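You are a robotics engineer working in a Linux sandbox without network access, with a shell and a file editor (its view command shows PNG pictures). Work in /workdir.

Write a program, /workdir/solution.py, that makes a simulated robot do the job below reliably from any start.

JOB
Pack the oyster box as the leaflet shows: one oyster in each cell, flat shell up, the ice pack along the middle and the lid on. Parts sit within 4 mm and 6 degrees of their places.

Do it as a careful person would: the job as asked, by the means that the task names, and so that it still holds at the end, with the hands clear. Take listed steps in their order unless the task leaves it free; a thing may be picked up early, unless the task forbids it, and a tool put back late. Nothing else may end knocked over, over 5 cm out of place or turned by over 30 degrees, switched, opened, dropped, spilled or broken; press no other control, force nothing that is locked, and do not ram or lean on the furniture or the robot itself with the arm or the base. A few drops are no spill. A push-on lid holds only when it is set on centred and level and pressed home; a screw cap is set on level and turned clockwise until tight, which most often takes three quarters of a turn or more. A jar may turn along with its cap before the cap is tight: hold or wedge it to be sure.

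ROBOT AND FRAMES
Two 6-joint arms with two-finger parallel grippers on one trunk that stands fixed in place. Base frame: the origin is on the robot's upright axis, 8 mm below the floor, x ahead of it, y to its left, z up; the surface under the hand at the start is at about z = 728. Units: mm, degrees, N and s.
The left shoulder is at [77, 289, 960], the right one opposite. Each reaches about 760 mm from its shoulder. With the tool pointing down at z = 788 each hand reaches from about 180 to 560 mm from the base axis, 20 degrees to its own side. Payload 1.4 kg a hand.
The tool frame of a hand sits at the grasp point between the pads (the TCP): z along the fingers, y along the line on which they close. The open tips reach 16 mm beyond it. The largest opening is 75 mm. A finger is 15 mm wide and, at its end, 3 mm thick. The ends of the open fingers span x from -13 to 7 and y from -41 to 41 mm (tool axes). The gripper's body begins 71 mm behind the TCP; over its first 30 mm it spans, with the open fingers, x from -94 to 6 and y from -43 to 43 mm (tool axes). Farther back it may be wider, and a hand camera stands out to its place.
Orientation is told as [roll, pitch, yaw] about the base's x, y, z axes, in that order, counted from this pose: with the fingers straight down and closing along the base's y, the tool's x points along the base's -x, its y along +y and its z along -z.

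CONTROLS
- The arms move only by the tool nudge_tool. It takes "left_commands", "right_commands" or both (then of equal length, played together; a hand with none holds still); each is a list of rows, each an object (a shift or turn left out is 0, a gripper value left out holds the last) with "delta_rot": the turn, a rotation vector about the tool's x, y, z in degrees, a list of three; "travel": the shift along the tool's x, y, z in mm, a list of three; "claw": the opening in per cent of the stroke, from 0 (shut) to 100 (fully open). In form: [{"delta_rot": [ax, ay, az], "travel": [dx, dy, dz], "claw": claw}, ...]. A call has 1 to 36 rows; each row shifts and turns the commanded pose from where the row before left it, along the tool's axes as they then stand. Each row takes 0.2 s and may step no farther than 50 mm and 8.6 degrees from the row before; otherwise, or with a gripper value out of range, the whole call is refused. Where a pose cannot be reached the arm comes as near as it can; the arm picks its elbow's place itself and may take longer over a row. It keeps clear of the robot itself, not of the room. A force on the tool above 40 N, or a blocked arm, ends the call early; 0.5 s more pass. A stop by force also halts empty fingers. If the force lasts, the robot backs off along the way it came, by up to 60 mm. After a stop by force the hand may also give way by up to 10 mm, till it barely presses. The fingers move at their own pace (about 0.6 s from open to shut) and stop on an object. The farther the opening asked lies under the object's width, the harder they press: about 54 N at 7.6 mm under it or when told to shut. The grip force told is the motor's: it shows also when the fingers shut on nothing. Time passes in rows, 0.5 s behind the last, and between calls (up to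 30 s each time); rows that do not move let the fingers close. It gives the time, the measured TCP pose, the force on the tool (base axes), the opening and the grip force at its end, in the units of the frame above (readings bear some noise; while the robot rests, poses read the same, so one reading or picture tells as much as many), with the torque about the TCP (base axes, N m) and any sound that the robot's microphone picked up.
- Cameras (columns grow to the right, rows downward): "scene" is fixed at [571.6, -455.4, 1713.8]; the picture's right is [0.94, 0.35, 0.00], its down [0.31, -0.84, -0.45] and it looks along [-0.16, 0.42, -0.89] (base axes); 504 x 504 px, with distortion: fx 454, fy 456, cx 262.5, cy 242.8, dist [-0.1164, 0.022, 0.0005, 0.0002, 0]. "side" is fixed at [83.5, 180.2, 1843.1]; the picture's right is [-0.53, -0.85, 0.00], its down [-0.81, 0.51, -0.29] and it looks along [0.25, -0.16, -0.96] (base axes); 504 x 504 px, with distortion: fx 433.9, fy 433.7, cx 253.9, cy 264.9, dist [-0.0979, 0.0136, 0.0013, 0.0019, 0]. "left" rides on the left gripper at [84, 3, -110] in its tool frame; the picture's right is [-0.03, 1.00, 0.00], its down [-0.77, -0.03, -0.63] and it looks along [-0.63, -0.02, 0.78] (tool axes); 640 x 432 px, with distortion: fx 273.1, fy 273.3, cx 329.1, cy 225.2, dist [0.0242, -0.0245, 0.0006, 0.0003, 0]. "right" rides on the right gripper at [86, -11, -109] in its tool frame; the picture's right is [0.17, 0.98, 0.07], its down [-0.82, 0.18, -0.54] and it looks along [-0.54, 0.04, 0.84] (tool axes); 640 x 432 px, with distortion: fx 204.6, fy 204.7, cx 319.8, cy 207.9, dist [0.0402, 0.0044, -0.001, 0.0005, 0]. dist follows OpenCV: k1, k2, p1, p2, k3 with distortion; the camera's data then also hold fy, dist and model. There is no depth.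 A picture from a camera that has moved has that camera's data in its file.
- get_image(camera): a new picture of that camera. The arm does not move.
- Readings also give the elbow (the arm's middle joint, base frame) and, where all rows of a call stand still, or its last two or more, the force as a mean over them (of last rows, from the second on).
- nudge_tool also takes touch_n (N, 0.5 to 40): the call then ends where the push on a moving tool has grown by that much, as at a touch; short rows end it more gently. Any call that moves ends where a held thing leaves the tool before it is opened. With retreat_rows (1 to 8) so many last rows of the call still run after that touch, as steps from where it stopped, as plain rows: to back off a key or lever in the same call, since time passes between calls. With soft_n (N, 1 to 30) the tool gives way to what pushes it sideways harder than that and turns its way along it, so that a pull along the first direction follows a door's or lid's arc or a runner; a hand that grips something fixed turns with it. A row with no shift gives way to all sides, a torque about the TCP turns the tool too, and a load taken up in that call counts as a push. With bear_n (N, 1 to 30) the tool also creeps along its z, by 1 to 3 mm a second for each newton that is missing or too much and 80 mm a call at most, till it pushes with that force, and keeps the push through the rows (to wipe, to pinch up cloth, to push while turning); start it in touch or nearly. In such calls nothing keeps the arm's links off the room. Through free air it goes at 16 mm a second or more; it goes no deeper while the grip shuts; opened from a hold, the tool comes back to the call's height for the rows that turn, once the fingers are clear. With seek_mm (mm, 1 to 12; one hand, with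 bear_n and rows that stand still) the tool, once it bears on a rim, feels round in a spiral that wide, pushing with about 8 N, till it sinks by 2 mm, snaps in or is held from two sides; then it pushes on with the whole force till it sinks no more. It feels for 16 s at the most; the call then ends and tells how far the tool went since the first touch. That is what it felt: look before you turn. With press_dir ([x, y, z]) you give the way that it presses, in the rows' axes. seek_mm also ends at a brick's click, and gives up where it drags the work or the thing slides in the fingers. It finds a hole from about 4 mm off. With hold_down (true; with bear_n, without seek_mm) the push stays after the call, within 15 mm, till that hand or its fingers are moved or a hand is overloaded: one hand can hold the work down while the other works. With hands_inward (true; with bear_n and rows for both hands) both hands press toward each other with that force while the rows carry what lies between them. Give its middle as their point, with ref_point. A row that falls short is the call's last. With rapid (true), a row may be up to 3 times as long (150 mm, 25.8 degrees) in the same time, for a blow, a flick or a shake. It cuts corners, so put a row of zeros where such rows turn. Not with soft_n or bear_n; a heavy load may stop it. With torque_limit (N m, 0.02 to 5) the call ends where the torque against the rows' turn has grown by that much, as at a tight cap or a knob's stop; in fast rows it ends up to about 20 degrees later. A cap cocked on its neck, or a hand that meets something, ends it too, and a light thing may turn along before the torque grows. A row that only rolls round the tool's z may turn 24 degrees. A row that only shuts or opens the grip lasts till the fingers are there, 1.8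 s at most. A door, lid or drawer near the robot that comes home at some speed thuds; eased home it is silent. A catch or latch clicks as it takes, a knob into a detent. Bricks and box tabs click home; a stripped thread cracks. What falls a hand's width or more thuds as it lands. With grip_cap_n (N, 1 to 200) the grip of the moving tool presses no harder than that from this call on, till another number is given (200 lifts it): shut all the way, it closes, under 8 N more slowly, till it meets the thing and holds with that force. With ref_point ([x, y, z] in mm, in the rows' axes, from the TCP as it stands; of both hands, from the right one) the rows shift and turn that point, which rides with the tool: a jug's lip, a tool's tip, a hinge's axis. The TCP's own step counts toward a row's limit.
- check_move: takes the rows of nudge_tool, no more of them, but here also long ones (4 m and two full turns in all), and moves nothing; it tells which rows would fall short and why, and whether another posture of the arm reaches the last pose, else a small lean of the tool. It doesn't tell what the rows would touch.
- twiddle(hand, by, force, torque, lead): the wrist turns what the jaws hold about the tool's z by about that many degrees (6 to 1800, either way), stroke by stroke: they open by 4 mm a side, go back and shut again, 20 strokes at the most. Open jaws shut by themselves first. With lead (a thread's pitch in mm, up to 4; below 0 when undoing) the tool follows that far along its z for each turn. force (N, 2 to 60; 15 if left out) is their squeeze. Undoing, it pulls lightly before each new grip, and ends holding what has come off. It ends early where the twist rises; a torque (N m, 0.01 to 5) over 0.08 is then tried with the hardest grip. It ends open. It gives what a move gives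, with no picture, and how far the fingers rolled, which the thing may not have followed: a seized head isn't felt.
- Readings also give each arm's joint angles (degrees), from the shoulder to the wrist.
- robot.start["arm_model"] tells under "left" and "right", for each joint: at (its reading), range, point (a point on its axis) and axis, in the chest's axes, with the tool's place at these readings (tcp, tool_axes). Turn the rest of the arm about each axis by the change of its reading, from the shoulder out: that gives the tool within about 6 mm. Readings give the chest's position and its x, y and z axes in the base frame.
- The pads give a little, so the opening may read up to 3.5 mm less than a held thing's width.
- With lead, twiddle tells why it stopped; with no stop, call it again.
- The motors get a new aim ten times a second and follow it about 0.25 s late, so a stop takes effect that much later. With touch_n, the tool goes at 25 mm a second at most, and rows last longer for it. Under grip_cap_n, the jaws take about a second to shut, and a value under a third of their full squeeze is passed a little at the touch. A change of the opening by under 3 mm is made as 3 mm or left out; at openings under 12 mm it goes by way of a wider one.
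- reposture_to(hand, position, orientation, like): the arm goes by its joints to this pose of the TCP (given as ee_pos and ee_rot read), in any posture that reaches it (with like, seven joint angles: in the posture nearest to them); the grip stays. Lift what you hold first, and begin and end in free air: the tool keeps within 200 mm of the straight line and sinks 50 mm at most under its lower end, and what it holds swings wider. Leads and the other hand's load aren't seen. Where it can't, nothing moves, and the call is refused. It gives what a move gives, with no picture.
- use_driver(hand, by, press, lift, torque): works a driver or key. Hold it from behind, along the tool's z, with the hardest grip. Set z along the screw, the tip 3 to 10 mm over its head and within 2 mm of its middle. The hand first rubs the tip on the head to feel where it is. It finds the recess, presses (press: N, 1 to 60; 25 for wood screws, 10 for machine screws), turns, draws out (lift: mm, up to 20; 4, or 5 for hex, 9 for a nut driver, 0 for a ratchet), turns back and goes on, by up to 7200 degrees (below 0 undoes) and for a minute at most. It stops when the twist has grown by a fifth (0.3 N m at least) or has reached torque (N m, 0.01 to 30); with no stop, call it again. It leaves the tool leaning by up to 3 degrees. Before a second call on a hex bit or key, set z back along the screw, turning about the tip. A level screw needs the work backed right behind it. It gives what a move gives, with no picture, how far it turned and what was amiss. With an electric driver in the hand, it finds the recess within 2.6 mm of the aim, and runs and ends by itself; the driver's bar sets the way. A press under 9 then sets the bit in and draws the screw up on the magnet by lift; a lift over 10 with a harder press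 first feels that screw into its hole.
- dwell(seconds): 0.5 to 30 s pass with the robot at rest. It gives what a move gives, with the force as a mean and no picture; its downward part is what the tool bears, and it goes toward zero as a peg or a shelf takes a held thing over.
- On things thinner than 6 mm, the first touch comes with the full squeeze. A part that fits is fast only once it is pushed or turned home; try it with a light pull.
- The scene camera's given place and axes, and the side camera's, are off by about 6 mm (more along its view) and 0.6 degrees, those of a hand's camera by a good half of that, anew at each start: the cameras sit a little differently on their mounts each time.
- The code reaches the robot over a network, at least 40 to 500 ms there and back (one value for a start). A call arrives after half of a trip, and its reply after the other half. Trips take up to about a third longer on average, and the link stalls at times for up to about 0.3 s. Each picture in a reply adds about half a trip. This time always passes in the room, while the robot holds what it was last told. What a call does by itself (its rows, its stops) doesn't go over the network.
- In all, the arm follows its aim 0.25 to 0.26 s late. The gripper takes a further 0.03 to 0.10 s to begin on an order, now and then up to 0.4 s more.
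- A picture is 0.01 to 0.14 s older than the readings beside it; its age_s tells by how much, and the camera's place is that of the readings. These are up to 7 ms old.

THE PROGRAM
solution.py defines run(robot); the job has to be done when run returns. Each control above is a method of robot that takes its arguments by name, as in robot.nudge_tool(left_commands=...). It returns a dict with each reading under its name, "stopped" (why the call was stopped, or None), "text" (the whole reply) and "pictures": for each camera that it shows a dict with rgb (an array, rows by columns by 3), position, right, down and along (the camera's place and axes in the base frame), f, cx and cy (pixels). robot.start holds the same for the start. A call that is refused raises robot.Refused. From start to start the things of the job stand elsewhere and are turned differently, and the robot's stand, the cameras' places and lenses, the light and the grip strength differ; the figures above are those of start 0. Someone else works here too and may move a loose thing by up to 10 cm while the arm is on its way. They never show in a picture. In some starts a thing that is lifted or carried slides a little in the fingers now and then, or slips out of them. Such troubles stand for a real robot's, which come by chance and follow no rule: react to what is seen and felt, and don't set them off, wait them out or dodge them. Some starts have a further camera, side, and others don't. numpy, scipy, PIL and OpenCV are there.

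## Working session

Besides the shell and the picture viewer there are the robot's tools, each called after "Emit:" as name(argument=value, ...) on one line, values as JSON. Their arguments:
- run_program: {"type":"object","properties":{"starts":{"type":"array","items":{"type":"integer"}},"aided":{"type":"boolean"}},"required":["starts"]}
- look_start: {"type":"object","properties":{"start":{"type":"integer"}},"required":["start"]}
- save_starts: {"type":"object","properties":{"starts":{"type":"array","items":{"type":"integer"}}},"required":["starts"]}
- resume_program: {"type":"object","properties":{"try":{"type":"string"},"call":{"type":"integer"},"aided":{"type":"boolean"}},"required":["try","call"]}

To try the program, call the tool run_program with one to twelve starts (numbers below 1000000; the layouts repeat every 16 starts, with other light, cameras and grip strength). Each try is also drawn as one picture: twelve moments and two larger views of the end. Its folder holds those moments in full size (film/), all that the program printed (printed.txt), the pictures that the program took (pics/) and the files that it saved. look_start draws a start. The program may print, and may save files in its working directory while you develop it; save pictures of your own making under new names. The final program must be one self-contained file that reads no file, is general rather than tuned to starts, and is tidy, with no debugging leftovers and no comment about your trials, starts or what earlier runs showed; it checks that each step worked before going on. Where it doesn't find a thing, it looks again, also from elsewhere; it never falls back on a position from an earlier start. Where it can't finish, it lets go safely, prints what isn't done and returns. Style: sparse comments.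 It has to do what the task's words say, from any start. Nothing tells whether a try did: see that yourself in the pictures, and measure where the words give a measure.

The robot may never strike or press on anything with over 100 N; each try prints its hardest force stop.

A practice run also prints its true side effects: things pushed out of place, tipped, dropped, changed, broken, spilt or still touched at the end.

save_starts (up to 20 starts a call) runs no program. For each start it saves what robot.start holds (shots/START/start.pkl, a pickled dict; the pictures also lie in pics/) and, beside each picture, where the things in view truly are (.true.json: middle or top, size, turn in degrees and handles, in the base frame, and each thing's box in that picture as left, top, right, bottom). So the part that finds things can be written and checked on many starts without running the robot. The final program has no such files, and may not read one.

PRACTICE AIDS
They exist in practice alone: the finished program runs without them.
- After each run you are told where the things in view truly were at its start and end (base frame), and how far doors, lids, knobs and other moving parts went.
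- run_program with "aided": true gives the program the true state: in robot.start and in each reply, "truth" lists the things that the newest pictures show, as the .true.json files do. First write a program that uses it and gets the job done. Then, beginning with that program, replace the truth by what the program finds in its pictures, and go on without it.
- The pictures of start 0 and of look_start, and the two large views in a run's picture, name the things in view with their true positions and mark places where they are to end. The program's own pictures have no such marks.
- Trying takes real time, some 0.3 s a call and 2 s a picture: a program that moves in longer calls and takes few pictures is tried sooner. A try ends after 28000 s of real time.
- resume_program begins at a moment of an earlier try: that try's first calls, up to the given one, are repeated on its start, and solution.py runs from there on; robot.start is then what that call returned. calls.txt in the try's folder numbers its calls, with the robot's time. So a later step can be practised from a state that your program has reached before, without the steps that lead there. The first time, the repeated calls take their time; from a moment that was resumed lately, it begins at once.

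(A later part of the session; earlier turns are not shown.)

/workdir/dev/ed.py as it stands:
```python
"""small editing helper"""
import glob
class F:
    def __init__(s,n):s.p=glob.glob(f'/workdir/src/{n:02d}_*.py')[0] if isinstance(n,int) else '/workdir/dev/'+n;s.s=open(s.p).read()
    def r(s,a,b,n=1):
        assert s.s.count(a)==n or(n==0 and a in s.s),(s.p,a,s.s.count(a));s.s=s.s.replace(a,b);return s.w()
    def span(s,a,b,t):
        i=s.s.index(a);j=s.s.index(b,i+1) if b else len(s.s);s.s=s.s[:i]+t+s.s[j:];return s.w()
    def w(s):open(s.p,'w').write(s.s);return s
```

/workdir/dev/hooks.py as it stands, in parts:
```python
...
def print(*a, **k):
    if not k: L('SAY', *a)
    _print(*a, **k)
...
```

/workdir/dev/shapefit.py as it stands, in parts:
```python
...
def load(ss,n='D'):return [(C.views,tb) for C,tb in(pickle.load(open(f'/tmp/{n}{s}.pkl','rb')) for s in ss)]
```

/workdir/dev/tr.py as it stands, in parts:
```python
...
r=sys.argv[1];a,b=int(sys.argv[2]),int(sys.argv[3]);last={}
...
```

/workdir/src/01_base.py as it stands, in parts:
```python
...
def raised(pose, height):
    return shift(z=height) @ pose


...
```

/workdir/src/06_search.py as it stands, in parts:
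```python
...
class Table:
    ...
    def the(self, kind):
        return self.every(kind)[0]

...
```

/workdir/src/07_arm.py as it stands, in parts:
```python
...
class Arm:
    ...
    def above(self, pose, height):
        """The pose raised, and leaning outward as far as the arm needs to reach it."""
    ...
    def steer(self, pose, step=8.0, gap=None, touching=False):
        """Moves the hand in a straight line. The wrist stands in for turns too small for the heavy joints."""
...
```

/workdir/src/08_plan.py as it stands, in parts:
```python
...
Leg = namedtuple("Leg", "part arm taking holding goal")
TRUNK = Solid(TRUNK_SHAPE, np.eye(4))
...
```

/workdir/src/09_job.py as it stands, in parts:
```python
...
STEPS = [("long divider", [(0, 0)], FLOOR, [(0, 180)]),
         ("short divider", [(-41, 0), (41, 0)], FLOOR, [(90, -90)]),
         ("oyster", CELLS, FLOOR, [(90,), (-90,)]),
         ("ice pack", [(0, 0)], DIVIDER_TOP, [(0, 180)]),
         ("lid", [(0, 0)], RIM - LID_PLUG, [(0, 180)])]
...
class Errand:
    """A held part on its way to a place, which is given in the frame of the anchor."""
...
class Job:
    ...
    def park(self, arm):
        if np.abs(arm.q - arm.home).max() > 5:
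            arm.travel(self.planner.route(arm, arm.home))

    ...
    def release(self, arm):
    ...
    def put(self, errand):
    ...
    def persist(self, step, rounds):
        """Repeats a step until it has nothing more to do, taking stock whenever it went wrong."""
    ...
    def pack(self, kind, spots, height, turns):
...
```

View /workdir/start0/pics/000_scene.png

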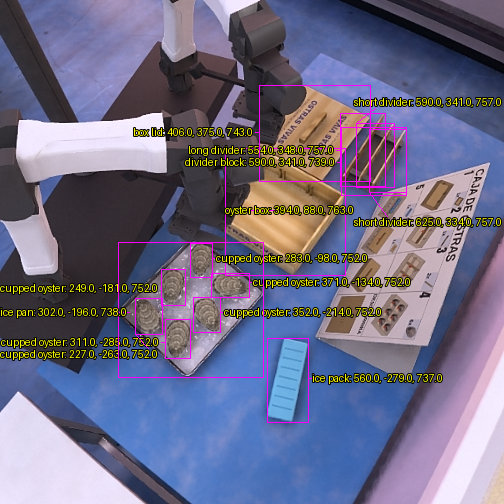

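```bash
cd /workdir/dev && cp -r ../src old/src_017b && cat >> ../src/09_job.py <<'EOF'

    def let_go(self, arm):
        """Takes a held part back to where it came from or, failing that, lowers it until it rests on something."""
        try:
            self.put(Errand(Leg(arm.load, arm, None, None, self.errand.origin), TRUNK))
        except Trouble:
            while arm.load:
                hand = raised(arm.pose, -12)
                arm.steer(arm.above(hand, 0), 3, touching=True)
                if (arm.pose - hand)[2, 3] > 6:
                    arm.load.pose = arm.pose @ arm.held
                    self.release(arm)

    def withdraw(self):
        self.lift_hands()
        for arm in sorted(self.arms, key=lambda arm: arm.load is None):
            if arm.load:
                self.let_go(arm)
            self.park(arm)


def run(robot):
    job = Job(robot)
    try:
        job.persist(job.survey, 3)
        for step in STEPS:
            job.pack(*step)
    except (Trouble, robot.Refused) as trouble:
        print(f"Giving up: {trouble}. Not packed: {', '.join(job.left_to_do)}.")
    else:
        print("The box is packed and closed.")
    try:
        job.withdraw()
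    except (Trouble, robot.Refused) as trouble:
        print(f"The hands may not be clear: {trouble}.")
EOF
python3 - <<'EOF'
from ed import F
f=F(9)
f.r('''    def recover(self):
        """Gets the hands clear and sees how things stand."""
        for arm in self.arms:
''','''    def lift_hands(self):
        for arm in self.arms:
''')
f.r('''touching=True)
        block = self.table.the("block")
        if all(arm.load is None''','''touching=True)

    def recover(self):
        """Gets the hands clear and sees how things stand."""
        self.lift_hands()
        block = self.table.the("block")
        if all(arm.load is None''')
g=F('x_1.py')
g.r("        for arm in job.arms:job.park(arm)","        job.withdraw()")
EOF
python3 build.py hooks x_1; cat lg.sh sy.sh tr.py off.py
```

```text
#!/bin/bash
# lg.sh run from to : compact log
awk -v a=$2 -v b=$3 '$1+0>=a && $1+0<=b' /workdir/runs/$1/out.txt | sed -E 's/ t[0-9]+ +/ /; s/steer \[[^]]*\] ->/st/; s/ +/ /g; s/-?0\.0?([] |])/0\1/g; s/\[ /[/; s/ \]/]/; s/ divider//' | cut -c1-120 | paste -sd';' | fold -w 4000
#!/bin/bash
# sy.sh run [lines] [max]: the lines before each trouble
grep -B${2:-3} -m${3:-9} SAY /workdir/runs/$1/out.txt | sed -E 's/ t[0-9]+ +/ /; s/steer \[[^]]*\] ->/st/; s/ +/ /g; s/-?0\.0?([] |])/0\1/g; s/\[ /[/; s/ \]/]/; s/ divider//; s/Trying again: //' | cut -c1-100 | paste -sd';' | sed 's/;--;/\n/g'
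from off import *
r=sys.argv[1];a,b=int(sys.argv[2]),int(sys.argv[3]);last={}
for n,T in stream(r,'truth'):
    if a<=n<=b:
        o=[]
        for t in T:
            if any(w in t['name'] for w in sys.argv[4:]):
                s='%s%s y%.0f z%s'%(t['name'][:9],[round(x) for x in t['centre']],t['yaw'],[round(x) for x in t['foot_top_z']])
                if s not in last:o.append(s)
                last[s]=1
        if o:print(n,' | '.join(o).replace(', ',','))
"""offline helpers: exec all of src, load surveys"""
import glob,pickle,sys,os,time,types
for _f in sorted(glob.glob('/workdir/src/*.py')):exec(compile(open(_f).read(),_f,'exec'))
np.set_printoptions(precision=2,suppress=True,linewidth=200)
from truth import start,truth
from mont import mont
def survey(s):
    D,st=pickle.load(open(glob.glob(f'/workdir/runs/00[78]_start{s}/survey.pkl')[0],'rb'))
    r=types.SimpleNamespace(start=st);arms=[Arm(r,h) for h in SHOULDER];V=[]
    for d in D:
        v=View.__new__(View);v.__dict__.update(d);v.arm=arms[d['arm']=='right'];V.append(v)
    return arms,V
def draw(v,pts,sc=1,col=(0,255,0),im=None):
    if im is None:
        im=v.rgb[...,::-1].astype(np.uint8).copy();m=~v.free.repeat(4,0).repeat(4,1)[:im.shape[0],:im.shape[1]];im[m]=im[m]*.7+(0,0,40)
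        im=cv2.resize(im,None,fx=sc,fy=sc,interpolation=cv2.INTER_CUBIC if sc>1 else cv2.INTER_AREA)
    if len(pts):
      px=v.project(pts)
      for p in px[np.abs(px).max(1)<2000]:cv2.circle(im,tuple(int(x) for x in((p+.5)*sc*16-8)),8,col,-1,cv2.LINE_AA,4)
    return im
def show(v,parts,sc=1):return draw(v,np.vstack([Edges(v,p,parts).points for p in parts]),sc)
def rect(v,T,xr,yr,res):
    X,Y=np.meshgrid(np.arange(xr[0],xr[1],res),np.arange(yr[1],yr[0],-res))
    px=v.project(apply(T,np.stack([X,Y,0*X],-1)));im=sample(v.rgb,px)[...,::-1].copy();im[~v.contains(px)]=0
    return im
def crop(v,part,scene,n=240,pad=1.25,dots=True):
    px=v.project(apply(part.pose,part.shape.corners));c=(px.max(0)+px.min(0))/2;sc=n/min(np.ptp(px,axis=0).max()*pad,700)
    M=np.array([[sc,0,n/2-sc*c[0]],[0,sc,n/2-sc*c[1]]]);im=cv2.warpAffine(draw(v,[]),M,(n,n),flags=cv2.INTER_CUBIC)
    if dots:
      for p in Edges(v,part,scene).pixels:cv2.circle(im,tuple(int(x) for x in(M@[*p,1])*16),10,(0,255,0),-1,cv2.LINE_AA,4)
    return im
KIND={'oyster box':'box','cupped oyster':'oyster','box lid':'lid','divider block':'block'}
def true_parts(s):
    out={}
    for s2 in(s%16,s%16+16):
        for t in truth(s2):
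            k=KIND.get(t['name'],t['name'])
            if not any(np.linalg.norm(p[:2,3]-t['centre'][:2])<8 for p in out.get(k,[])):out.setdefault(k,[]).append(shift(*t['centre'][:2],t['foot_top_z'][0])@turn_z(t['yaw']+(-90 if k=='oyster' else 0)))
            if k=='box':out['k']=(t['size'][0]+t['size'][1])/474
    return out
Part.pattern=None;Part.shadow_top=-1
class Un(pickle.Unpickler):
    def find_class(s,m,n):return globals()[n] if m=='sol_dev' else super().find_class(m,n)
def rundir(r):return sorted(glob.glob(f'/workdir/runs/{r}' if '_' in str(r) else f'/workdir/runs/*_start{r}'))[-1]
def ck(r,n=None):
    n=n or min(int(f.split('_')[-1][:-4]) for f in glob.glob(rundir(r)+'/ck_*'));j=Un(open(f'{rundir(r)}/ck_{n}.pkl','rb')).load();j.table.resize(j.table.height,j.table.scale);return j
def stream(r,name):
    f=open(f'{rundir(r)}/{name}.pkl','rb')
    while True:
        try:yield Un(f).load()
        except EOFError:return
def aligns(r):
    for n,k,kind,a,b,V,sc,sp in stream(r,'aligns'):
        for v in V:v.rgb=cv2.imdecode(v.rgb,1)[...,::-1].copy()
        yield n,Part(kind,k,a),Part(kind,k,b),V,[Part(x,k,p) for x,p in sc],sp
```

Emit:
run_program(starts=[39,43,38,42], aided=true)

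```text
start 39: the program ran to its end; ended at 1366 s after 572 calls; force stops 0; side effects: none; picture: runs/018_start39/film.png
truly, at the start (base frame, mm): oyster box middle [395.0, 243.0, 755.0], turned 124.0 degrees; long divider middle [506.0, 578.0, 748.0], turned -66.0 degrees; short divider middle [541.0, 593.0, 748.0], turned 114.0 degrees; short divider middle [575.0, 609.0, 748.0], turned 114.0 degrees; cupped oyster middle [481.0, 4.0, 743.0], turned -83.0 degrees; cupped oyster middle [507.0, -85.0, 743.0], turned -65.0 degrees; cupped oyster middle [490.0, -170.0, 743.0], turned -127.0 degrees; cupped oyster middle [395.0, -9.0, 743.0], turned 151.0 degrees; cupped oyster middle [401.0, -91.0, 743.0], turned 115.0 degrees; cupped oyster middle [384.0, -181.0, 743.0], turned -85.0 degrees; ice pack middle [731.0, -45.0, 728.0], turned -148.0 degrees; box lid middle [308.0, 565.0, 735.0], turned 106.0 degrees; ice pan middle [444.0, -95.0, 728.0], turned -81.0 degrees; yellow gift tin middle [574.0, -632.0, 730.0], turned -35.0 degrees; divider block middle [541.0, 593.0, 730.0], turned -66.0 degrees
truly, at the end (base frame, mm): oyster box middle [398.0, 247.0, 755.0], turned 124.0 degrees; long divider middle [398.0, 248.0, 745.0], turned -56.0 degrees; short divider middle [374.0, 284.0, 745.0], turned -146.0 degrees; short divider middle [422.0, 211.0, 745.0], turned -146.0 degrees; cupped oyster middle [446.0, 279.0, 738.0], turned -55.0 degrees; cupped oyster middle [349.0, 215.0, 738.0], turned -59.0 degrees; cupped oyster middle [400.0, 144.0, 738.0], turned -59.0 degrees; cupped oyster middle [395.0, 349.0, 738.0], turned -56.0 degrees; cupped oyster middle [305.0, 290.0, 738.0], turned -57.0 degrees; cupped oyster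 middle [491.0, 204.0, 738.0], turned -58.0 degrees; ice pack middle [396.0, 246.0, 776.0], turned 124.0 degrees; box lid middle [398.0, 248.0, 799.0], turned -57.0 degrees; divider block middle [531.0, 590.0, 730.0], turned -66.0 degrees; yellow gift tin middle [574.0, -632.0, 730.0], turned -35.0 degrees
Trying again: the long divider is not in the fingers as it was.
Trying again: the oyster is not in the fingers as it was.
Trying again: no hand can bring the ice pack to its place.
Trying again: no hand can bring the ice pack to its place.
Trying again: the ice pack is not where it was.

start 43: the program ran to its end; ended at 1579 s after 548 calls; force stops 0; side effects: none; picture: runs/018_start43/film.png
truly, at the start (base frame, mm): oyster box middle [489.0, 73.0, 764.0], turned -83.0 degrees; long divider middle [700.0, 356.0, 757.0], turned -102.0 degrees; short divider middle [736.0, 349.0, 757.0], turned 78.0 degrees; short divider middle [772.0, 341.0, 757.0], turned 78.0 degrees; cupped oyster middle [511.0, -173.0, 752.0], turned -99.0 degrees; cupped oyster middle [498.0, -276.0, 752.0], turned 0.0 degrees; cupped oyster middle [469.0, -352.0, 752.0], turned -146.0 degrees; cupped oyster middle [408.0, -156.0, 752.0], turned -70.0 degrees; cupped oyster middle [398.0, -246.0, 752.0], turned 7.0 degrees; cupped oyster middle [364.0, -328.0, 752.0], turned 85.0 degrees; ice pack middle [646.0, -218.0, 738.0], turned -108.0 degrees; box lid middle [555.0, 378.0, 744.0], turned -106.0 degrees; ice pan middle [436.0, -261.0, 738.0], turned -105.0 degrees
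truly, at the end (base frame, mm): oyster box middle [486.0, 78.0, 764.0], turned -83.0 degrees; long divider middle [486.0, 78.0, 754.0], turned 97.0 degrees; short divider middle [481.0, 120.0, 754.0], turned 7.0 degrees; short divider middle [491.0, 37.0, 754.0], turned 7.0 degrees; cupped oyster middle [423.0, 154.0, 747.0], turned -82.0 degrees; cupped oyster middle [433.0, 71.0, 747.0], turned -81.0 degrees; cupped oyster middle [469.0, -352.0, 752.0], turned -146.0 degrees; cupped oyster middle [534.0, 84.0, 747.0], turned -79.0 degrees; cupped oyster middle [441.0, -12.0, 747.0], turned -81.0 degrees; cupped oyster middle [528.0, 169.0, 747.0], turned -82.0 degrees; ice pack middle [646.0, -218.0, 738.0], turned -108.0 degrees; box lid middle [484.0, 496.0, 744.0], turned -130.0 degrees; ice pan middle [436.0, -261.0, 738.0], turned -105.0 degrees; yellow gift tin middle [337.0, -804.0, 740.0], turned -39.0 degrees
Trying again: no hand can bring the oyster to its place.
Trying again: no hand can bring the oyster to its place.
Trying again: no hand can bring the oyster to its place.
Trying again: no hand can bring the oyster to its place.
Trying again: no hand can bring the oyster to its place.
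Trying again: no hand can bring the oyster to its place.
Trying again: no hand can bring the oyster to its place.
Trying again: no hand can bring the oyster to its place.
Trying again: no hand can bring the oyster to its place.
Trying again: no hand can bring the oyster to its place.
Trying again: no hand can bring the oyster to its place.
Trying again: no hand can bring the oyster to its place.
Trying again: no hand can bring the oyster to its place.
Trying again: no hand can bring the oyster to its place.
Trying again: no hand can bring the oyster to its place.
Trying again: no hand can bring the oyster to its place.
Trying again: no hand can bring the oyster to its place.
Trying again: no hand can bring the oyster to its place.

start 38: the program ran to its end; ended at 1747 s after 643 calls; force stops 1, the hardest at 165 N; side effects: none; picture: runs/018_start38/film.png
truly, at the start (base frame, mm): oyster box middle [437.0, 142.0, 743.0], turned -173.0 degrees; long divider middle [542.0, 415.0, 737.0], turned -102.0 degrees; short divider middle [574.0, 408.0, 737.0], turned 78.0 degrees; short divider middle [607.0, 401.0, 737.0], turned 78.0 degrees; cupped oyster middle [367.0, -126.0, 734.0], turned -87.0 degrees; cupped oyster middle [367.0, -215.0, 734.0], turned -159.0 degrees; cupped oyster middle [343.0, -305.0, 734.0], turned 168.0 degrees; cupped oyster middle [270.0, -130.0, 734.0], turned -90.0 degrees; cupped oyster middle [251.0, -217.0, 734.0], turned -17.0 degrees; cupped oyster middle [228.0, -319.0, 734.0], turned -120.0 degrees; ice pack middle [597.0, -197.0, 720.0], turned 81.0 degrees; box lid middle [378.0, 481.0, 725.0], turned -102.0 degrees; ice pan middle [309.0, -223.0, 721.0], turned -97.0 degrees; divider block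 middle [574.0, 408.0, 721.0], turned -102.0 degrees
truly, at the end (base frame, mm): oyster box middle [447.0, 145.0, 743.0], turned -174.0 degrees; long divider middle [447.0, 144.0, 735.0], turned -174.0 degrees; short divider middle [484.0, 148.0, 735.0], turned -84.0 degrees; short divider middle [409.0, 140.0, 735.0], turned 96.0 degrees; cupped oyster middle [517.0, 203.0, 728.0], turned 9.0 degrees; cupped oyster middle [354.0, 182.0, 728.0], turned 13.0 degrees; cupped oyster middle [454.0, 96.0, 728.0], turned 3.0 degrees; cupped oyster middle [442.0, 193.0, 728.0], turned 7.0 degrees; cupped oyster middle [530.0, 103.0, 728.0], turned 7.0 degrees; cupped oyster middle [377.0, 87.0, 728.0], turned 5.0 degrees; ice pack middle [597.0, -197.0, 720.0], turned 81.0 degrees; box lid middle [378.0, 481.0, 725.0], turned -102.0 degrees; ice pan middle [309.0, -223.0, 721.0], turned -97.0 degrees; divider block middle [581.0, 406.0, 721.0], turned -102.0 degrees; yellow gift tin middle [273.0, -812.0, 723.0], turned 43.0 degrees
Trying again: the left arm was stopped: it fell short.
Trying again: the left arm was stopped: it fell short.
Trying again: the right arm was stopped: stopped in row 17 (right hand): the held thing left the tool; the commanded pose is now the measured one.
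Trying again: the oyster is not in the fingers.
Trying again: the oyster is not in the fingers.
Trying again: the left arm was stopped: stopped in row 1 (left hand): the force on the tool passed its limit at 165 N (the readings are from after the stop); the commanded pose is now the measured one.
Trying again: the oyster is not in the fingers.
Trying again: the oyster is not where it was.
Trying again: no hand can bring the oyster to its place.
Trying again: no hand can bring the oyster to its place.
Trying again: no hand can bring the oyster to its place.
Trying again: no hand can bring the oyster to its place.

start 42: the program ran to its end; ended at 1771 s after 659 calls; force stops 0; side effects: none; picture: runs/018_start42/film.png
truly, at the start (base frame, mm): oyster box middle [491.0, 54.0, 754.0], turned -15.0 degrees; long divider middle [625.0, 291.0, 748.0], turned -102.0 degrees; short divider middle [658.0, 284.0, 748.0], turned 78.0 degrees; short divider middle [691.0, 277.0, 748.0], turned 78.0 degrees; cupped oyster middle [416.0, -187.0, 744.0], turned 61.0 degrees; cupped oyster middle [407.0, -262.0, 744.0], turned 115.0 degrees; cupped oyster middle [355.0, -337.0, 744.0], turned 20.0 degrees; cupped oyster middle [307.0, -143.0, 744.0], turned -141.0 degrees; cupped oyster middle [309.0, -219.0, 744.0], turned -132.0 degrees; cupped oyster middle [273.0, -315.0, 744.0], turned -88.0 degrees; ice pack middle [567.0, -232.0, 731.0], turned -120.0 degrees; box lid middle [476.0, 427.0, 736.0], turned -110.0 degrees; ice pan middle [348.0, -236.0, 731.0], turned -108.0 degrees
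truly, at the end (base frame, mm): oyster box middle [492.0, 93.0, 754.0], turned -20.0 degrees; long divider middle [493.0, 93.0, 746.0], turned 160.0 degrees; short divider middle [456.0, 107.0, 746.0], turned 70.0 degrees; short divider middle [528.0, 80.0, 746.0], turned -110.0 degrees; cupped oyster middle [477.0, 47.0, 739.0], turned 160.0 degrees; cupped oyster middle [402.0, 75.0, 739.0], turned 158.0 degrees; cupped oyster middle [550.0, 19.0, 739.0], turned 159.0 degrees; cupped oyster middle [585.0, 110.0, 739.0], turned 156.0 degrees; cupped oyster middle [508.0, 139.0, 739.0], turned 160.0 degrees; cupped oyster middle [439.0, 164.0, 739.0], turned 160.0 degrees; ice pack middle [491.0, 94.0, 773.0], turned 159.0 degrees; box lid middle [493.0, 93.0, 793.0], turned 159.0 degrees; ice pan middle [348.0, -236.0, 731.0], turned -108.0 degrees; yellow gift tin middle [319.0, -815.0, 749.0], turned -58.0 degrees
Trying again: the block is not in the fingers.
Trying again: the block is not in the fingers.
Trying again: the box is not where it was.
Trying again: the oyster caught on something.
Trying again: there is no free way for the right arm.
```

```bash
cd /workdir/dev && ./sy.sh 018_start38 9 9
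```

```text
228 st [0.4 0.3 -0.3|0.3 -0.2 0.1];229 st [-0.1 -0.8 -0.2|0 0 -0.1];230 gap 75.0 -> 74.9 F 0;231 align#68 box 0.89 720 [0.3 -1.7 -0.2 -0.3 0.3 -0.1];231 align#69 oyster 1.68 100 [-1.7 -0.3 -0.3 0.1 -0.2 -0.8];231 ck;231 MISFIT 0.41 oyster [0.1 1.6 -0.3 0.1 -0.2 -0.9];231 GRIP left oyster [251. -220 723.] x-7 p-15 r4 to [521. 97. 718.];232 TEXT left hand out of reach, approached as far as the arm can: row 17 (row 17: the arm would mee;233 SAY the left arm was stopped: it fell short.
306 gap 75.0 -> 74.9 F 0;307 align#97 box 0.88 798 [3.4 -0.3 -0.6 -0.4 0 -0.2];307 align#98 oyster 1.63 100 [-2.4 -2.4 0 0 -0.5 0.8];307 ck;307 MISFIT 0.41 oyster [0.1 1.6 -0.3 0.1 -0.2 -0.9];307 MISFIT 0.14 oyster [-0.3 -0.5 0 0 -0.5 0.7];307 GRIP left oyster [271. -132. 723.] x-7 p10 r0 to [440 184. 718.];309 align#99 oyster 0.96 63 [-1.4 0.9 0 0 0 -0.5];310 TEXT left hand out of reach, approached as far as the arm can: row 1 (row 1: the arm would meet ;311 SAY the left arm was stopped: it fell short.
365 GRIP right oyster [368. -218. 723.] x-7 p0 r0 to [ 280 -140 723.];368 align#122 oyster 0.97 68 [-0.6 -0.4 0 0 0 -1.4];369 st [0.4 -1.0 -0.1|-0.3 -0.1 0.1];370 align#123 oyster 0.99 140 [-0.1 -0.2 0 0 0 0.4];371 st [0.3 -0.3 0.2|0 -0.1 -0.1];372 gap 0 -> 46.4 F 55;373 st [-0.8 0.5 0.4|-0.2 -0.1 0];373 PUT oyster;374 TEXT stopped in row 17 (right hand): the held thing left the tool; the commanded pose is now the;375 SAY the right arm was stopped: stopped in row 17 (right hand): the held thing left the tool; the
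436 align#143 oyster 1.62 100 [1. 0.3 0 0 0 0.3];437 st [-1.9 2.6 6.2|0.2 0.4 0.1];438 align#144 oyster 1.59 100 [-1.1 0.4 0 0 0 -0.1];439 st [-1.9 1.7 6.0|0.3 0.6 0.3];440 st [-2.0 1.2 6.1|0.3 0.5 0.1];441 st [-1.0 1.7 27.2|1.2 0.5 -0.4];442 st [-1.1 1.0 26.6|2.0 -0.1 0.3];443 st [-0.9 1.3 26.4|2.1 -0.1 0.2];444 gap 0 -> 0 F 38;444 SAY the oyster is not in the fingers.
460 align#147 oyster 1.57 100 [-0.3 0.1 0 0 0 -2.1];461 st [-6.4 2.9 -0.5|-0.2 1.3 0.1];462 align#148 oyster 1.52 100 [-0.5 0.5 0 0 0 -0.1];463 st [-6.5 2.5 -0.2|0.2 1.8 0.2];464 st [-2.1 0.1 0.6|-0.2 0.7 0];465 st [-1.2 1.8 18.1|0 0.9 0.2];466 st [-1.3 1.0 17.7|0.7 0.4 0];467 st [-1.3 0.9 17.9|0.7 0.4 0];468 gap 0 -> 0 F 40;468 SAY the oyster is not in the fingers.
486 align#152 oyster 1.51 100 [-0.9 0.4 0 0 0 0];487 st [-5.9 -0.4 20.7|0.2 1.7 1.3];488 st [-6.2 -1.0 21.0|0.3 1.7 0.9];489 st [-3.9 0.2 42.4|0.4 2.0 0.8];490 st [-4.9 0.4 42.1|0.3 2.1 0.7];491 st [-5.3 0.7 41.8|0.3 2.2 0.6];492 TEXT stops so far: 1, the hardest at 165 N;492 TEXT stopped in row 1 (left hand): the force on the tool passed its limit at 165 N (the readings;493 TEXT stops so far: 1, the hardest at 165 N;493 SAY the left arm was stopped: stopped in row 1 (left hand): the force on the tool passed its lim
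513 st [-6.9 1.9 19.7|0.6 2.3 0.2];514 TEXT stops so far: 1, the hardest at 165 N;514 st [-3.5 3.2 42.1|1.7 2.0 0.6];515 TEXT stops so far: 1, the hardest at 165 N;515 st [-3.6 3.3 41.9|1.4 2.3 0];516 TEXT stops so far: 1, the hardest at 165 N;516 st [-4.4 2.9 41.3|1.4 2.4 -0.1];517 TEXT stops so far: 1, the hardest at 165 N;517 gap 0 -> 0 F 39;517 SAY the oyster is not in the fingers.
528 LOCATED oyster [333. 208. 719.];528 ck;528 MISFIT 0.41 oyster [0.1 1.6 -0.3 0.1 -0.2 -0.9];528 MISFIT 0.14 oyster [-0.3 -0.5 0 0 -0.5 0.7];528 MISFIT 0.14 oyster [-0.2 0.5 0 0 -0.4 -0.8];528 GRIP left oyster [333. 208. 719.] x-7 p-5 r4 to [364. 179. 719.];529 TEXT stops so far: 1, the hardest at 165 N;530 TEXT stops so far: 1, the hardest at 165 N;531 align#159 oyster 0.35 43 [4. -0.9 0 0 0 -0.1];531 SAY the oyster is not where it was.
612 align#190 box 0.97 1006 [-1.1 0.1 0.3 0 0.2 0];612 align#191 oyster 1.79 100 [1.8 1.6 -0.5 0 -0.7 -2.7];612 ck;612 MISFIT 0.41 oyster [0.1 1.6 -0.3 0.1 -0.2 -0.9];612 MISFIT 0.14 oyster [-0.3 -0.5 0 0 -0.5 0.7];612 MISFIT 0.14 oyster [-0.2 0.5 0 0 -0.4 -0.8];612 MISFIT 2.96 oyster [-3. -11.5 0.1 0.1 0 11.3];612 MISFIT 0.72 oyster [-2.6 -1.3 0 -0.1 -0.4 1.5];612 MISFIT 0.48 oyster [0.2 1.9 -0.5 0 -0.7 -2.6];612 SAY no hand can bring the oyster to its place.
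```

View /workdir/runs/018_start38/film.png

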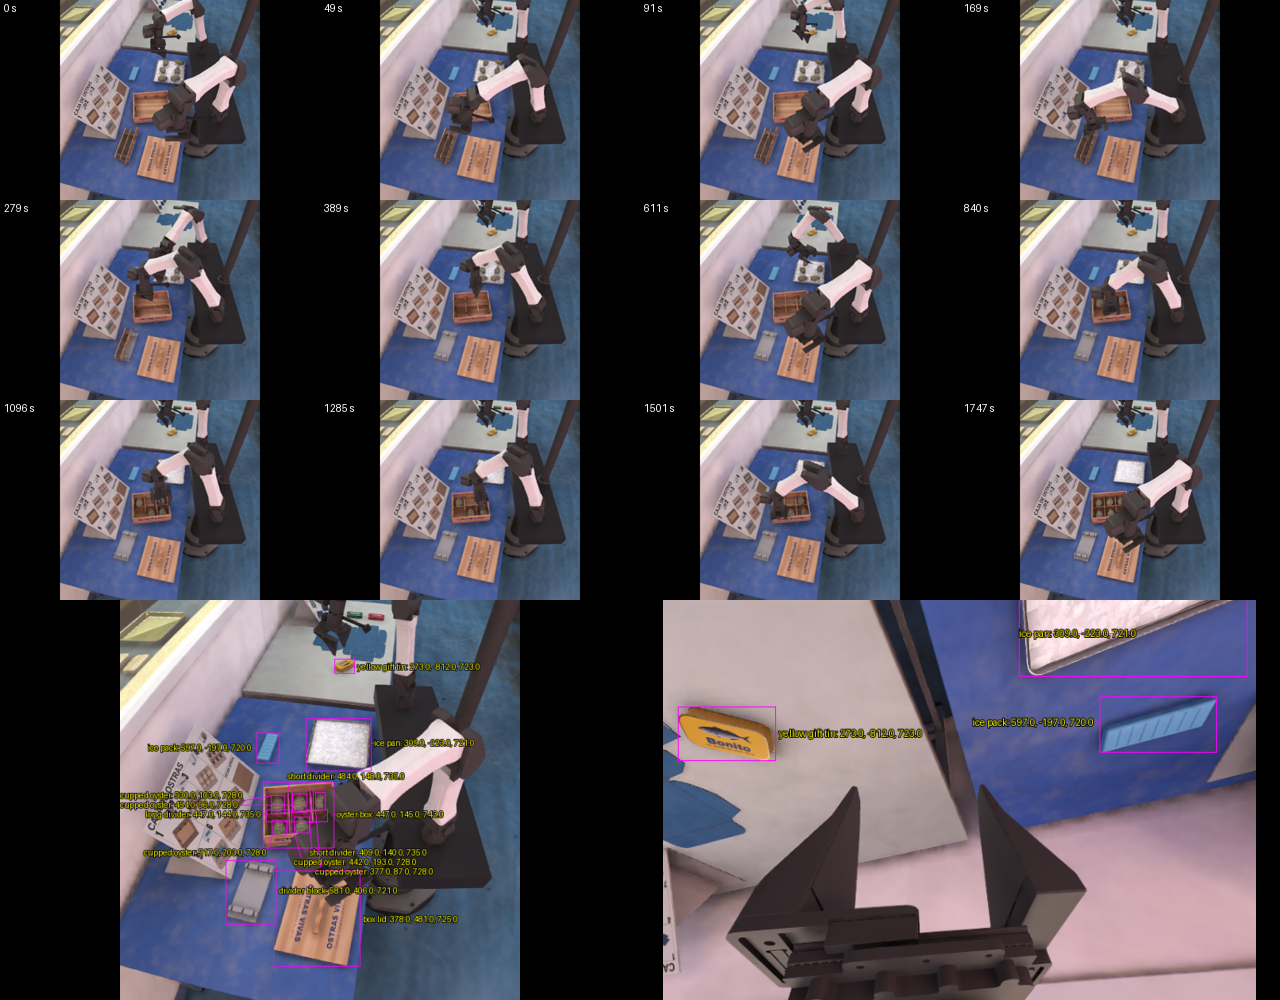

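```bash
cd /workdir/dev && ./lg.sh 018_start38 405 436; echo; grep -E "^(232|310|374|491|492) " ../runs/018_start38/texts.txt | cut -c1-700; python3 tr.py 018_start38 400 530 "oyster box" | tail -12
```

```text
405 gap 67.6 -> 67.1 F 0;406 st [1.0 -0.1 1.2|-0.2 -0.2 0];407 st [0.8 0.1 0.3|-0.1 -0.2 0];408 gap 75.0 -> 74.9 F 0;409 align#132 oyster 1.90 100 [0.6 -0.1 -0.1 0.1 -0.2 -0.1];409 ck;409 MISFIT 0.41 oyster [0.1 1.6 -0.3 0.1 -0.2 -0.9];409 MISFIT 0.14 oyster [-0.3 -0.5 0 0 -0.5 0.7];409 MISFIT 0.14 oyster [-0.2 0.5 0 0 -0.4 -0.8];409 GRIP left oyster [279. -140 723.] x-7 p0 r-4 to [361. 180 718.];413 align#133 oyster 1.69 100 [-0.6 -0.2 0 0 0 0.3];414 st [0.3 -3.1 3.7|-0.4 -0.5 -0.3];415 align#134 oyster 1.70 100 [1. 0.4 0 0 0 0.1];416 st [1.2 0.1 0.5|-0.1 -0.3 0.2];417 st [0 1.8 -3.0|0.4 0.3 -0.2];418 st [-0.5 1.6 -2.5|0.2 0.4 0.1];419 st [0.2 -1.0 -2.8|-0.4 0.2 0.1];420 gap 0 -> 46.4 F 55;421 st [0.2 -1.4 1.6|-0.3 0.1 -0.4];421 PUT oyster;423 align#135 box 0.93 747 [0.9 -0.8 -0.4 -0.1 0.1 0.1];423 align#136 oyster 1.66 100 [0.1 0.2 0.3 0.1 -2. -0.6];423 align#137 oyster 1.72 100 [3.4 -0.1 -2.4 0.1 -3.7 0.2];424 st [0 -0.7 -0.2|-0.2 0.1 -0.1];425 st [-0.2 0.2 -0.3|0.2 0 0.2];425 height 13.7;426 align#138 box 0.92 623 [-0.4 -0.8 -0.6 0.2 0.3 -0.2];426 align#139 oyster 1.65 100 [0.3 0.2 0.2 0.2 -1.4 -0.5];426 align#140 oyster 1.68 100 [2.8 -0.1 -2.3 0.2 -2.7 0.1];427 st [0 -0.3 0.3|0.1 -0.2 0.1];428 st [0.8 -0.1 0.9|0.1 -0.1 -0.1];428 height 0.4;429 gap 50.9 -> 49.9 F 0;430 gap 47.9 -> 47.6 F 2;431 st [1.2 -1.6 -0.7|0.1 -0.3 0];432 st [1.1 0.3 -1.0|0.1 -0.4 0];433 gap 75.0 -> 74.9 F 0;434 align#141 box 0.91 955 [-0.8 1.6 -0.2 0 0.1 0.3];434 align#142 oyster 1.62 100 [-1.1 5.4 0 -0.1 -0.5 -0.6];434 ck;434 MISFIT 0.41 oyster [0.1 1.6 -0.3 0.1 -0.2 -0.9];434 MISFIT 0.14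 oyster [-0.3 -0.5 0 0 -0.5 0.7];434 MISFIT 0.14 oyster [-0.2 0.5 0 0 -0.4 -0.8];434 MISFIT 1.58 oyster [-1. 6.2 0 -0.1 -0.5 -0.7];434 GRIP left oyster [366. 181. 719.] x-7 p0 r-4 to [360 180 719.];436 align#143 oyster 1.62 100 [1. 0.3 0 0 0 0.3]

232 nudge_tool {'left_commands': 20} real 2.2 time_s: 579.4 | left_ee_pos: [250.1, -212.3, 798.7] | left_ee_rot: [4.4, -16.5, -109.0] | left_contact_force: [-5.7, 16.1, 0.1] | left_ft_torque: [-0.04, -0.11, -0.07] | left_finger_gap: 74.9 | left_gripper_force: 0.0 | left_joint angles: [70.3, 67.0, 0.0, 41.6, 55.6, 83.3, -37.1] | left_elbow: [148.1, 52.0, 1063.0] | left hand out of reach, approached as far as the arm can: row 17 (row 17: the arm would meet the robot's body; short by 6.0 mm and 0.0 degrees) | right_ee_pos: [320.4, -480.8, 992.1] | right_ee_rot: [0.3, -10.3, -35.1] | right_contact_force: [0.3, -0.5, 0.2] | right_ft_torque: [-0.02, -0.01, -0.01] | right_finger_gap: 74.9 | right_g
310 nudge_tool {'left_commands': 7} real 0.8 time_s: 773.1 | left_ee_pos: [272.1, -140.4, 799.2] | left_ee_rot: [2.1, 10.0, 179.7] | left_contact_force: [-0.5, 0.4, 1.3] | left_ft_torque: [0.02, -0.01, 0.02] | left_finger_gap: 62.0 | left_gripper_force: 0.0 | left_joint angles: [72.2, 49.1, 0.0, 79.1, 46.7, 98.9, -108.7] | left_elbow: [127.1, 91.2, 1133.1] | left hand out of reach, approached as far as the arm can: row 1 (row 1: the arm would meet the robot's body; short by 7.0 mm and 1.0 degrees) | right_ee_pos: [318.0, -479.7, 991.0] | right_ee_rot: [-0.1, -9.6, -34.9] | right_contact_force: [-2.2, 1.4, -2.0] | right_ft_torque: [0.0, 0.0, 0.0] | right_finger_gap: 74.9 | right_gripper_force
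374 nudge_tool {'right_commands': 36} real 4.2 time_s: 937.8 | left_ee_pos: [317.8, 481.0, 989.8] | left_ee_rot: [0.2, -9.8, 34.9] | left_contact_force: [-0.7, 0.2, -0.4] | left_ft_torque: [0.01, -0.02, 0.01] | left_finger_gap: 74.9 | left_gripper_force: 0.1 | left_joint angles: [-35.0, 10.0, 0.0, 90.6, 69.7, 90.2, 0.0] | left_elbow: [113.8, 337.9, 1220.0] | right_ee_pos: [318.5, -191.2, 781.3] | right_ee_rot: [0.7, 2.5, -21.3] | right_contact_force: [1.6, 0.2, -1.2] | right_ft_torque: [-0.01, 0.01, 0.07] | right_finger_gap: 0.0 | right_gripper_force: 38.6 | right_joint angles: [16.1, 26.9, 0.0, 121.1, 33.6, 87.9, 37.4] | right_elbow: [194.0, -260.9, 1194.9] | right joints allow a turn about
491 nudge_tool {'left_commands': 12} real 4.7 time_s: 1279.3 | left_ee_pos: [355.6, 186.6, 781.7] | left_ee_rot: [-9.0, -5.5, -77.5] | left_contact_force: [-0.2, 0.3, 31.2] | left_ft_torque: [0.04, 0.97, -0.07] | left_finger_gap: 52.3 | left_gripper_force: 2.3 | left_joint angles: [22.5, 32.9, 0.0, 109.8, 41.6, 80.4, -55.9] | left_elbow: [211.0, 237.9, 1181.9] | right_ee_pos: [318.5, -480.9, 992.9] | right_ee_rot: [0.0, -10.2, -34.9] | right_contact_force: [0.2, -0.8, -1.1] | right_ft_torque: [-0.05, 0.01, 0.04] | right_finger_gap: 74.9 | right_gripper_force: 0.0 | right_joint angles: [-35.0, 9.8, 0.0, 90.1, 70.0, 90.0, -0.1] | right_elbow: [113.1, -337.1, 1219.9] | left joints allow a turn 
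492 nudge_tool {'left_commands': 1} real 1.7 time_s: 1280.3 | left_ee_pos: [358.6, 188.0, 757.2] | left_ee_rot: [-7.9, -5.3, -78.2] | left_contact_force: [1.1, 0.1, 1.6] | left_mean force: [0.63, -0.93, 27.33] | left_ft_torque: [0.06, -0.13, -0.02] | left_finger_gap: 24.2 | left_gripper_force: 0.1 | left_joint angles: [22.5, 36.2, 0.0, 111.1, 36.3, 81.2, -56.3] | left_elbow: [222.9, 233.1, 1173.1] | right_ee_pos: [318.4, -481.0, 992.9] | right_ee_rot: [0.0, -10.2, -34.9] | right_contact_force: [0.0, -0.1, 0.3] | right_mean force: [-1.16, 0.93, -0.46] | right_ft_torque: [0.0, 0.0, 0.0] | right_finger_gap: 74.9 | right_gripper_force: 0.1 | right_joint angles: [-35.0, 9.8, 0.0, 90.1, 70.0, 90.0
402 oyster bo[444,144,743] y-172 z[712,775]
434 oyster bo[442,144,743] y-173 z[712,775]
448 oyster bo[443,144,743] y-173 z[712,775]
472 oyster bo[446,142,743] y-174 z[712,775]
496 oyster bo[446,143,743] y-174 z[712,775]
521 oyster bo[445,143,743] y-174 z[712,775]
```

```bash
cd /workdir/dev && for r in 39 42; do ./sy.sh 018_start$r 7 9; echo; done; ./sy.sh 018_start43 3 1; grep -h MISFIT ../runs/018*/out.txt ../runs/017*/out.txt | sed -E 's/^[0-9]+ t[0-9]+ +//' | sort -u -k3 | sort -k2 -n -r | head -24
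```

```text
90 align#11 long 0.93 256 [0.2 0 -0.1 0.1 -0.1 0];91 wiggled [0.1 -0.3 1.7|-0.1 0 -0.2];91 height -0.3;93 press [0 0 -8.] moved [-0.6 -0.2 -0.5|0.1 0 -0.2];95 align#12 box 0.87 570 [1.9 2.9 -2.2 0.1 0.1 0.1];95 align#13 long 0.70 80 [0.5 0 -1.1 -0.1 0 0];95 align#14 long 0.71 80 [0.6 0 -1.3 -0.2 0 0];95 SAY the long is not in the fingers as it was.
363 align#123 oyster 1.79 100 [1.2 0 0.4 0 -0.5 0.2];364 st [-0.4 -0.7 -2.9|-0.4 0 0];365 st [-1.4 -1.4 -5.6|-0.5 0.2 0];365 height 8.4;366 align#124 box 0.91 384 [-1.8 0.9 -0.1 -0.1 0 -0.4];366 align#125 oyster 0.00 0 [0 0 0 0 0 0];366 align#126 oyster 0.00 0 [0 0 0 0 0 0];366 SAY the oyster is not in the fingers as it was.
431 MISFIT 0.59 oyster [0.7 2.2 -0.4 0 -0.4 0.3];431 MISFIT 0.45 oyster [-1.4 1.1 -0.2 -0.1 -0.2 -0.5];431 MISFIT 0.63 oyster [-2.5 -0.2 -0.1 -0.1 -0.2 0.6];431 MISFIT 0.29 oyster [0.3 -1.1 -0.2 -0.2 0 0.2];431 MISFIT 0.73 oyster [2.8 -0.7 -0.2 -0.2 0 -0.9];431 MISFIT 0.16 oyster [0.3 0.2 -0.5 -0.1 -0.4 -0.4];431 ck;431 SAY no hand can bring the ice pack to its place.;431 ck;431 RECOVER ice pack;436 align#153 box 0.93 1678 [-0.4 0.4 0 0 0 0];436 LOCATED box [409. 245. 717.];440 align#154 ice pack 0.92 116 [-2.5 1.2 0 0 0 -0.1];440 LOCATED ice pack [738. -48. 718.];440 ck;440 SAY no hand can bring the ice pack to its place.
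468 gap 75.0 -> 74.9 F 0;469 align#159 ice pack 0.90 63 [-0.7 1.4 0 0 0 0.3];469 ck;469 GRIP right ice pack [689. -117. 718.] x-23 p-35 r0 to [420 -20 728.];471 align#160 ice pack 0.95 100 [0.8 0.9 0 0 0 0.1];472 st [3.0 -0.5 4.7|0.5 -0.6 0.1];473 align#161 ice pack 0.67 195 [0 0 0 0 0 0];473 SAY the ice pack is not where it was.

189 align#47 block 0.77 518 [0 0.1 0 0 0 0];190 st [1.2 -2.8 5.1|-0.3 -0.6 -0.3];191 st [1.3 -3.8 4.2|-0.1 -0.6 -0.2];192 st [-0.9 -2.7 10.3|-0.1 -0.3 -0.5];193 st [-0.4 -1.7 10.2|-0.2 -0.2 -0.3];194 st [-0.3 -1.6 10.1|0 -0.3 -0.2];195 gap 0 -> 5.4 F 60;195 SAY the block is not in the fingers.
215 st [-2.1 -0.1 -2.4|-0.2 0 0.2];216 align#51 block 0.68 411 [-0.1 0.1 0 0 0 0.1];217 st [-0.3 -0.2 -1.9|-0.1 0.1 0];218 st [-0.1 0.9 9.7|0.3 -0.1 0.1];219 st [1.1 -0.7 9.7|0.2 -0.3 -0.1];220 st [1.2 0.6 9.6|0.3 -0.4 0.1];221 gap 0 -> 0 F 43;221 SAY the block is not in the fingers.
301 st [-3.3 0.4 -1.3|-0.1 0.3 0.2];302 st [2.3 0.2 1.0|-0.1 -0.5 -0.2];303 st [0.2 0.3 1.1|-0.1 0.1 0.1];304 gap 0 -> 47.1 F 61;305 st [-2.4 -0.7 -3.0|-0.1 0.4 -0.1];305 PUT oyster;308 align#79 box 0.44 738 [-2.6 9.4 3.3 -0.5 -0.1 0.8];308 SAY the box is not where it was.
361 st [3.5 -3.0 5.9|-0.2 -0.9 0.1];361 PUT oyster;363 align#101 oyster 1.76 100 [1.2 -0.8 0.3 -0.3 0.3 -0.3];363 align#102 oyster 1.77 100 [-1.3 0.3 1.1 -0.1 0.8 -0.2];364 st [-0.7 0.6 3.1|-0.6 0.9 -0.2];365 st [3.4 -3.1 8.3|-1.3 -0.1 0.1];365 height 22.3;365 SAY the oyster caught on something.
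557 st [2.4 -0.1 14.9|1.3 -1.4 -0.4];558 gap 75.0 -> 75.0 F 0;560 align#174 box 0.95 1351 [-0.8 -0.5 -1.1 -0.2 0 0.1];560 align#175 ice pack 0.86 177 [-1.5 -0.3 -1.2 0.1 -0.5 0.3];560 ck;560 MISFIT 1.06 ice pack [-2.4 -3.3 -1.2 0.1 -0.5 0.4];560 GRIP left ice pack [488. 91. 764.] x0 p-10 r0 to [491. 93. 766.];560 SAY there is no free way for the right arm.

367 MISFIT 0.41 oyster [1.2 1. -0.4 -0.1 -0.2 -0.5];367 MISFIT 0.71 oyster [1.1 -2.6 0.2 -0.3 0.4 0.2];367 MISFIT 0.31 oyster [1. -0.5 -0.5 0 -0.6 1.3];367 SAY no hand can bring the oyster to its place.
MISFIT 2.96 oyster [ -3.  -11.5   0.1   0.1  -0.   11.3]
MISFIT 2.88 oyster [  3.1 -11.1   0.1   0.1  -0.    6.3]
MISFIT 2.32 oyster [ 0.7 -9.3  0.1  0.1 -0.   5.4]
MISFIT 2.20 oyster [ 0.5 -8.8  0.1  0.1 -0.   6.3]
MISFIT 2.18 oyster [ 8.5  2.1 -0.3 -0.1 -0.1  0.4]
MISFIT 1.93 oyster [-2.3  7.4  0.1  0.1 -0.   1.4]
MISFIT 1.65 oyster [-6.6 -0.5  0.1 -0.1 -0.6 -0.2]
MISFIT 1.64 oyster [ 1.3 -6.4  0.   0.1 -0.   4.4]
MISFIT 1.58 oyster [-1.   6.2  0.  -0.1 -0.5 -0.7]
MISFIT 1.55 oyster [ 0.5 -1.3  0.1  0.1 -0.   9.3]
MISFIT 1.50 oyster [ 4.5 -4.   0.  -0.1  0.4  0.7]
MISFIT 1.41 ice pack [ 1.2  5.2 -1.7  0.1 -0.  -0.2]
MISFIT 1.37 short divider [ 0.4  5.5  0.   0.  -0.   0.3]
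MISFIT 1.36 oyster [ 1.2 -5.3 -0.5 -0.2 -0.4 -1.4]
MISFIT 1.26 oyster [ 1.4  4.8 -0.4 -0.   0.2  0.5]
MISFIT 1.23 oyster [ 4.  -2.8 -0.5 -0.1 -0.4 -0.8]
MISFIT 1.20 oyster [-4.5  1.7 -0.4 -0.1  0.4  0.9]
MISFIT 1.20 oyster [-0.7  4.6 -0.9 -0.2 -0.8 -0.3]
MISFIT 1.16 oyster [ 3.6 -2.9 -0.1 -0.1  0.3 -0.1]
MISFIT 1.14 oyster [ 4.5 -0.7 -0.2  0.   0.5  0.2]
MISFIT 1.11 oyster [ 3.2 -3.1  0.1  0.   0.1  0.3]
MISFIT 1.10 oyster [ 4.3 -1.1 -0.3 -0.  -0.1  1. ]
MISFIT 1.09 ice pack [-3.4  1.9 -2.1 -0.  -0.1  0. ]
MISFIT 1.06 ice pack [-2.4 -3.3 -1.2  0.1 -0.5  0.4]
```

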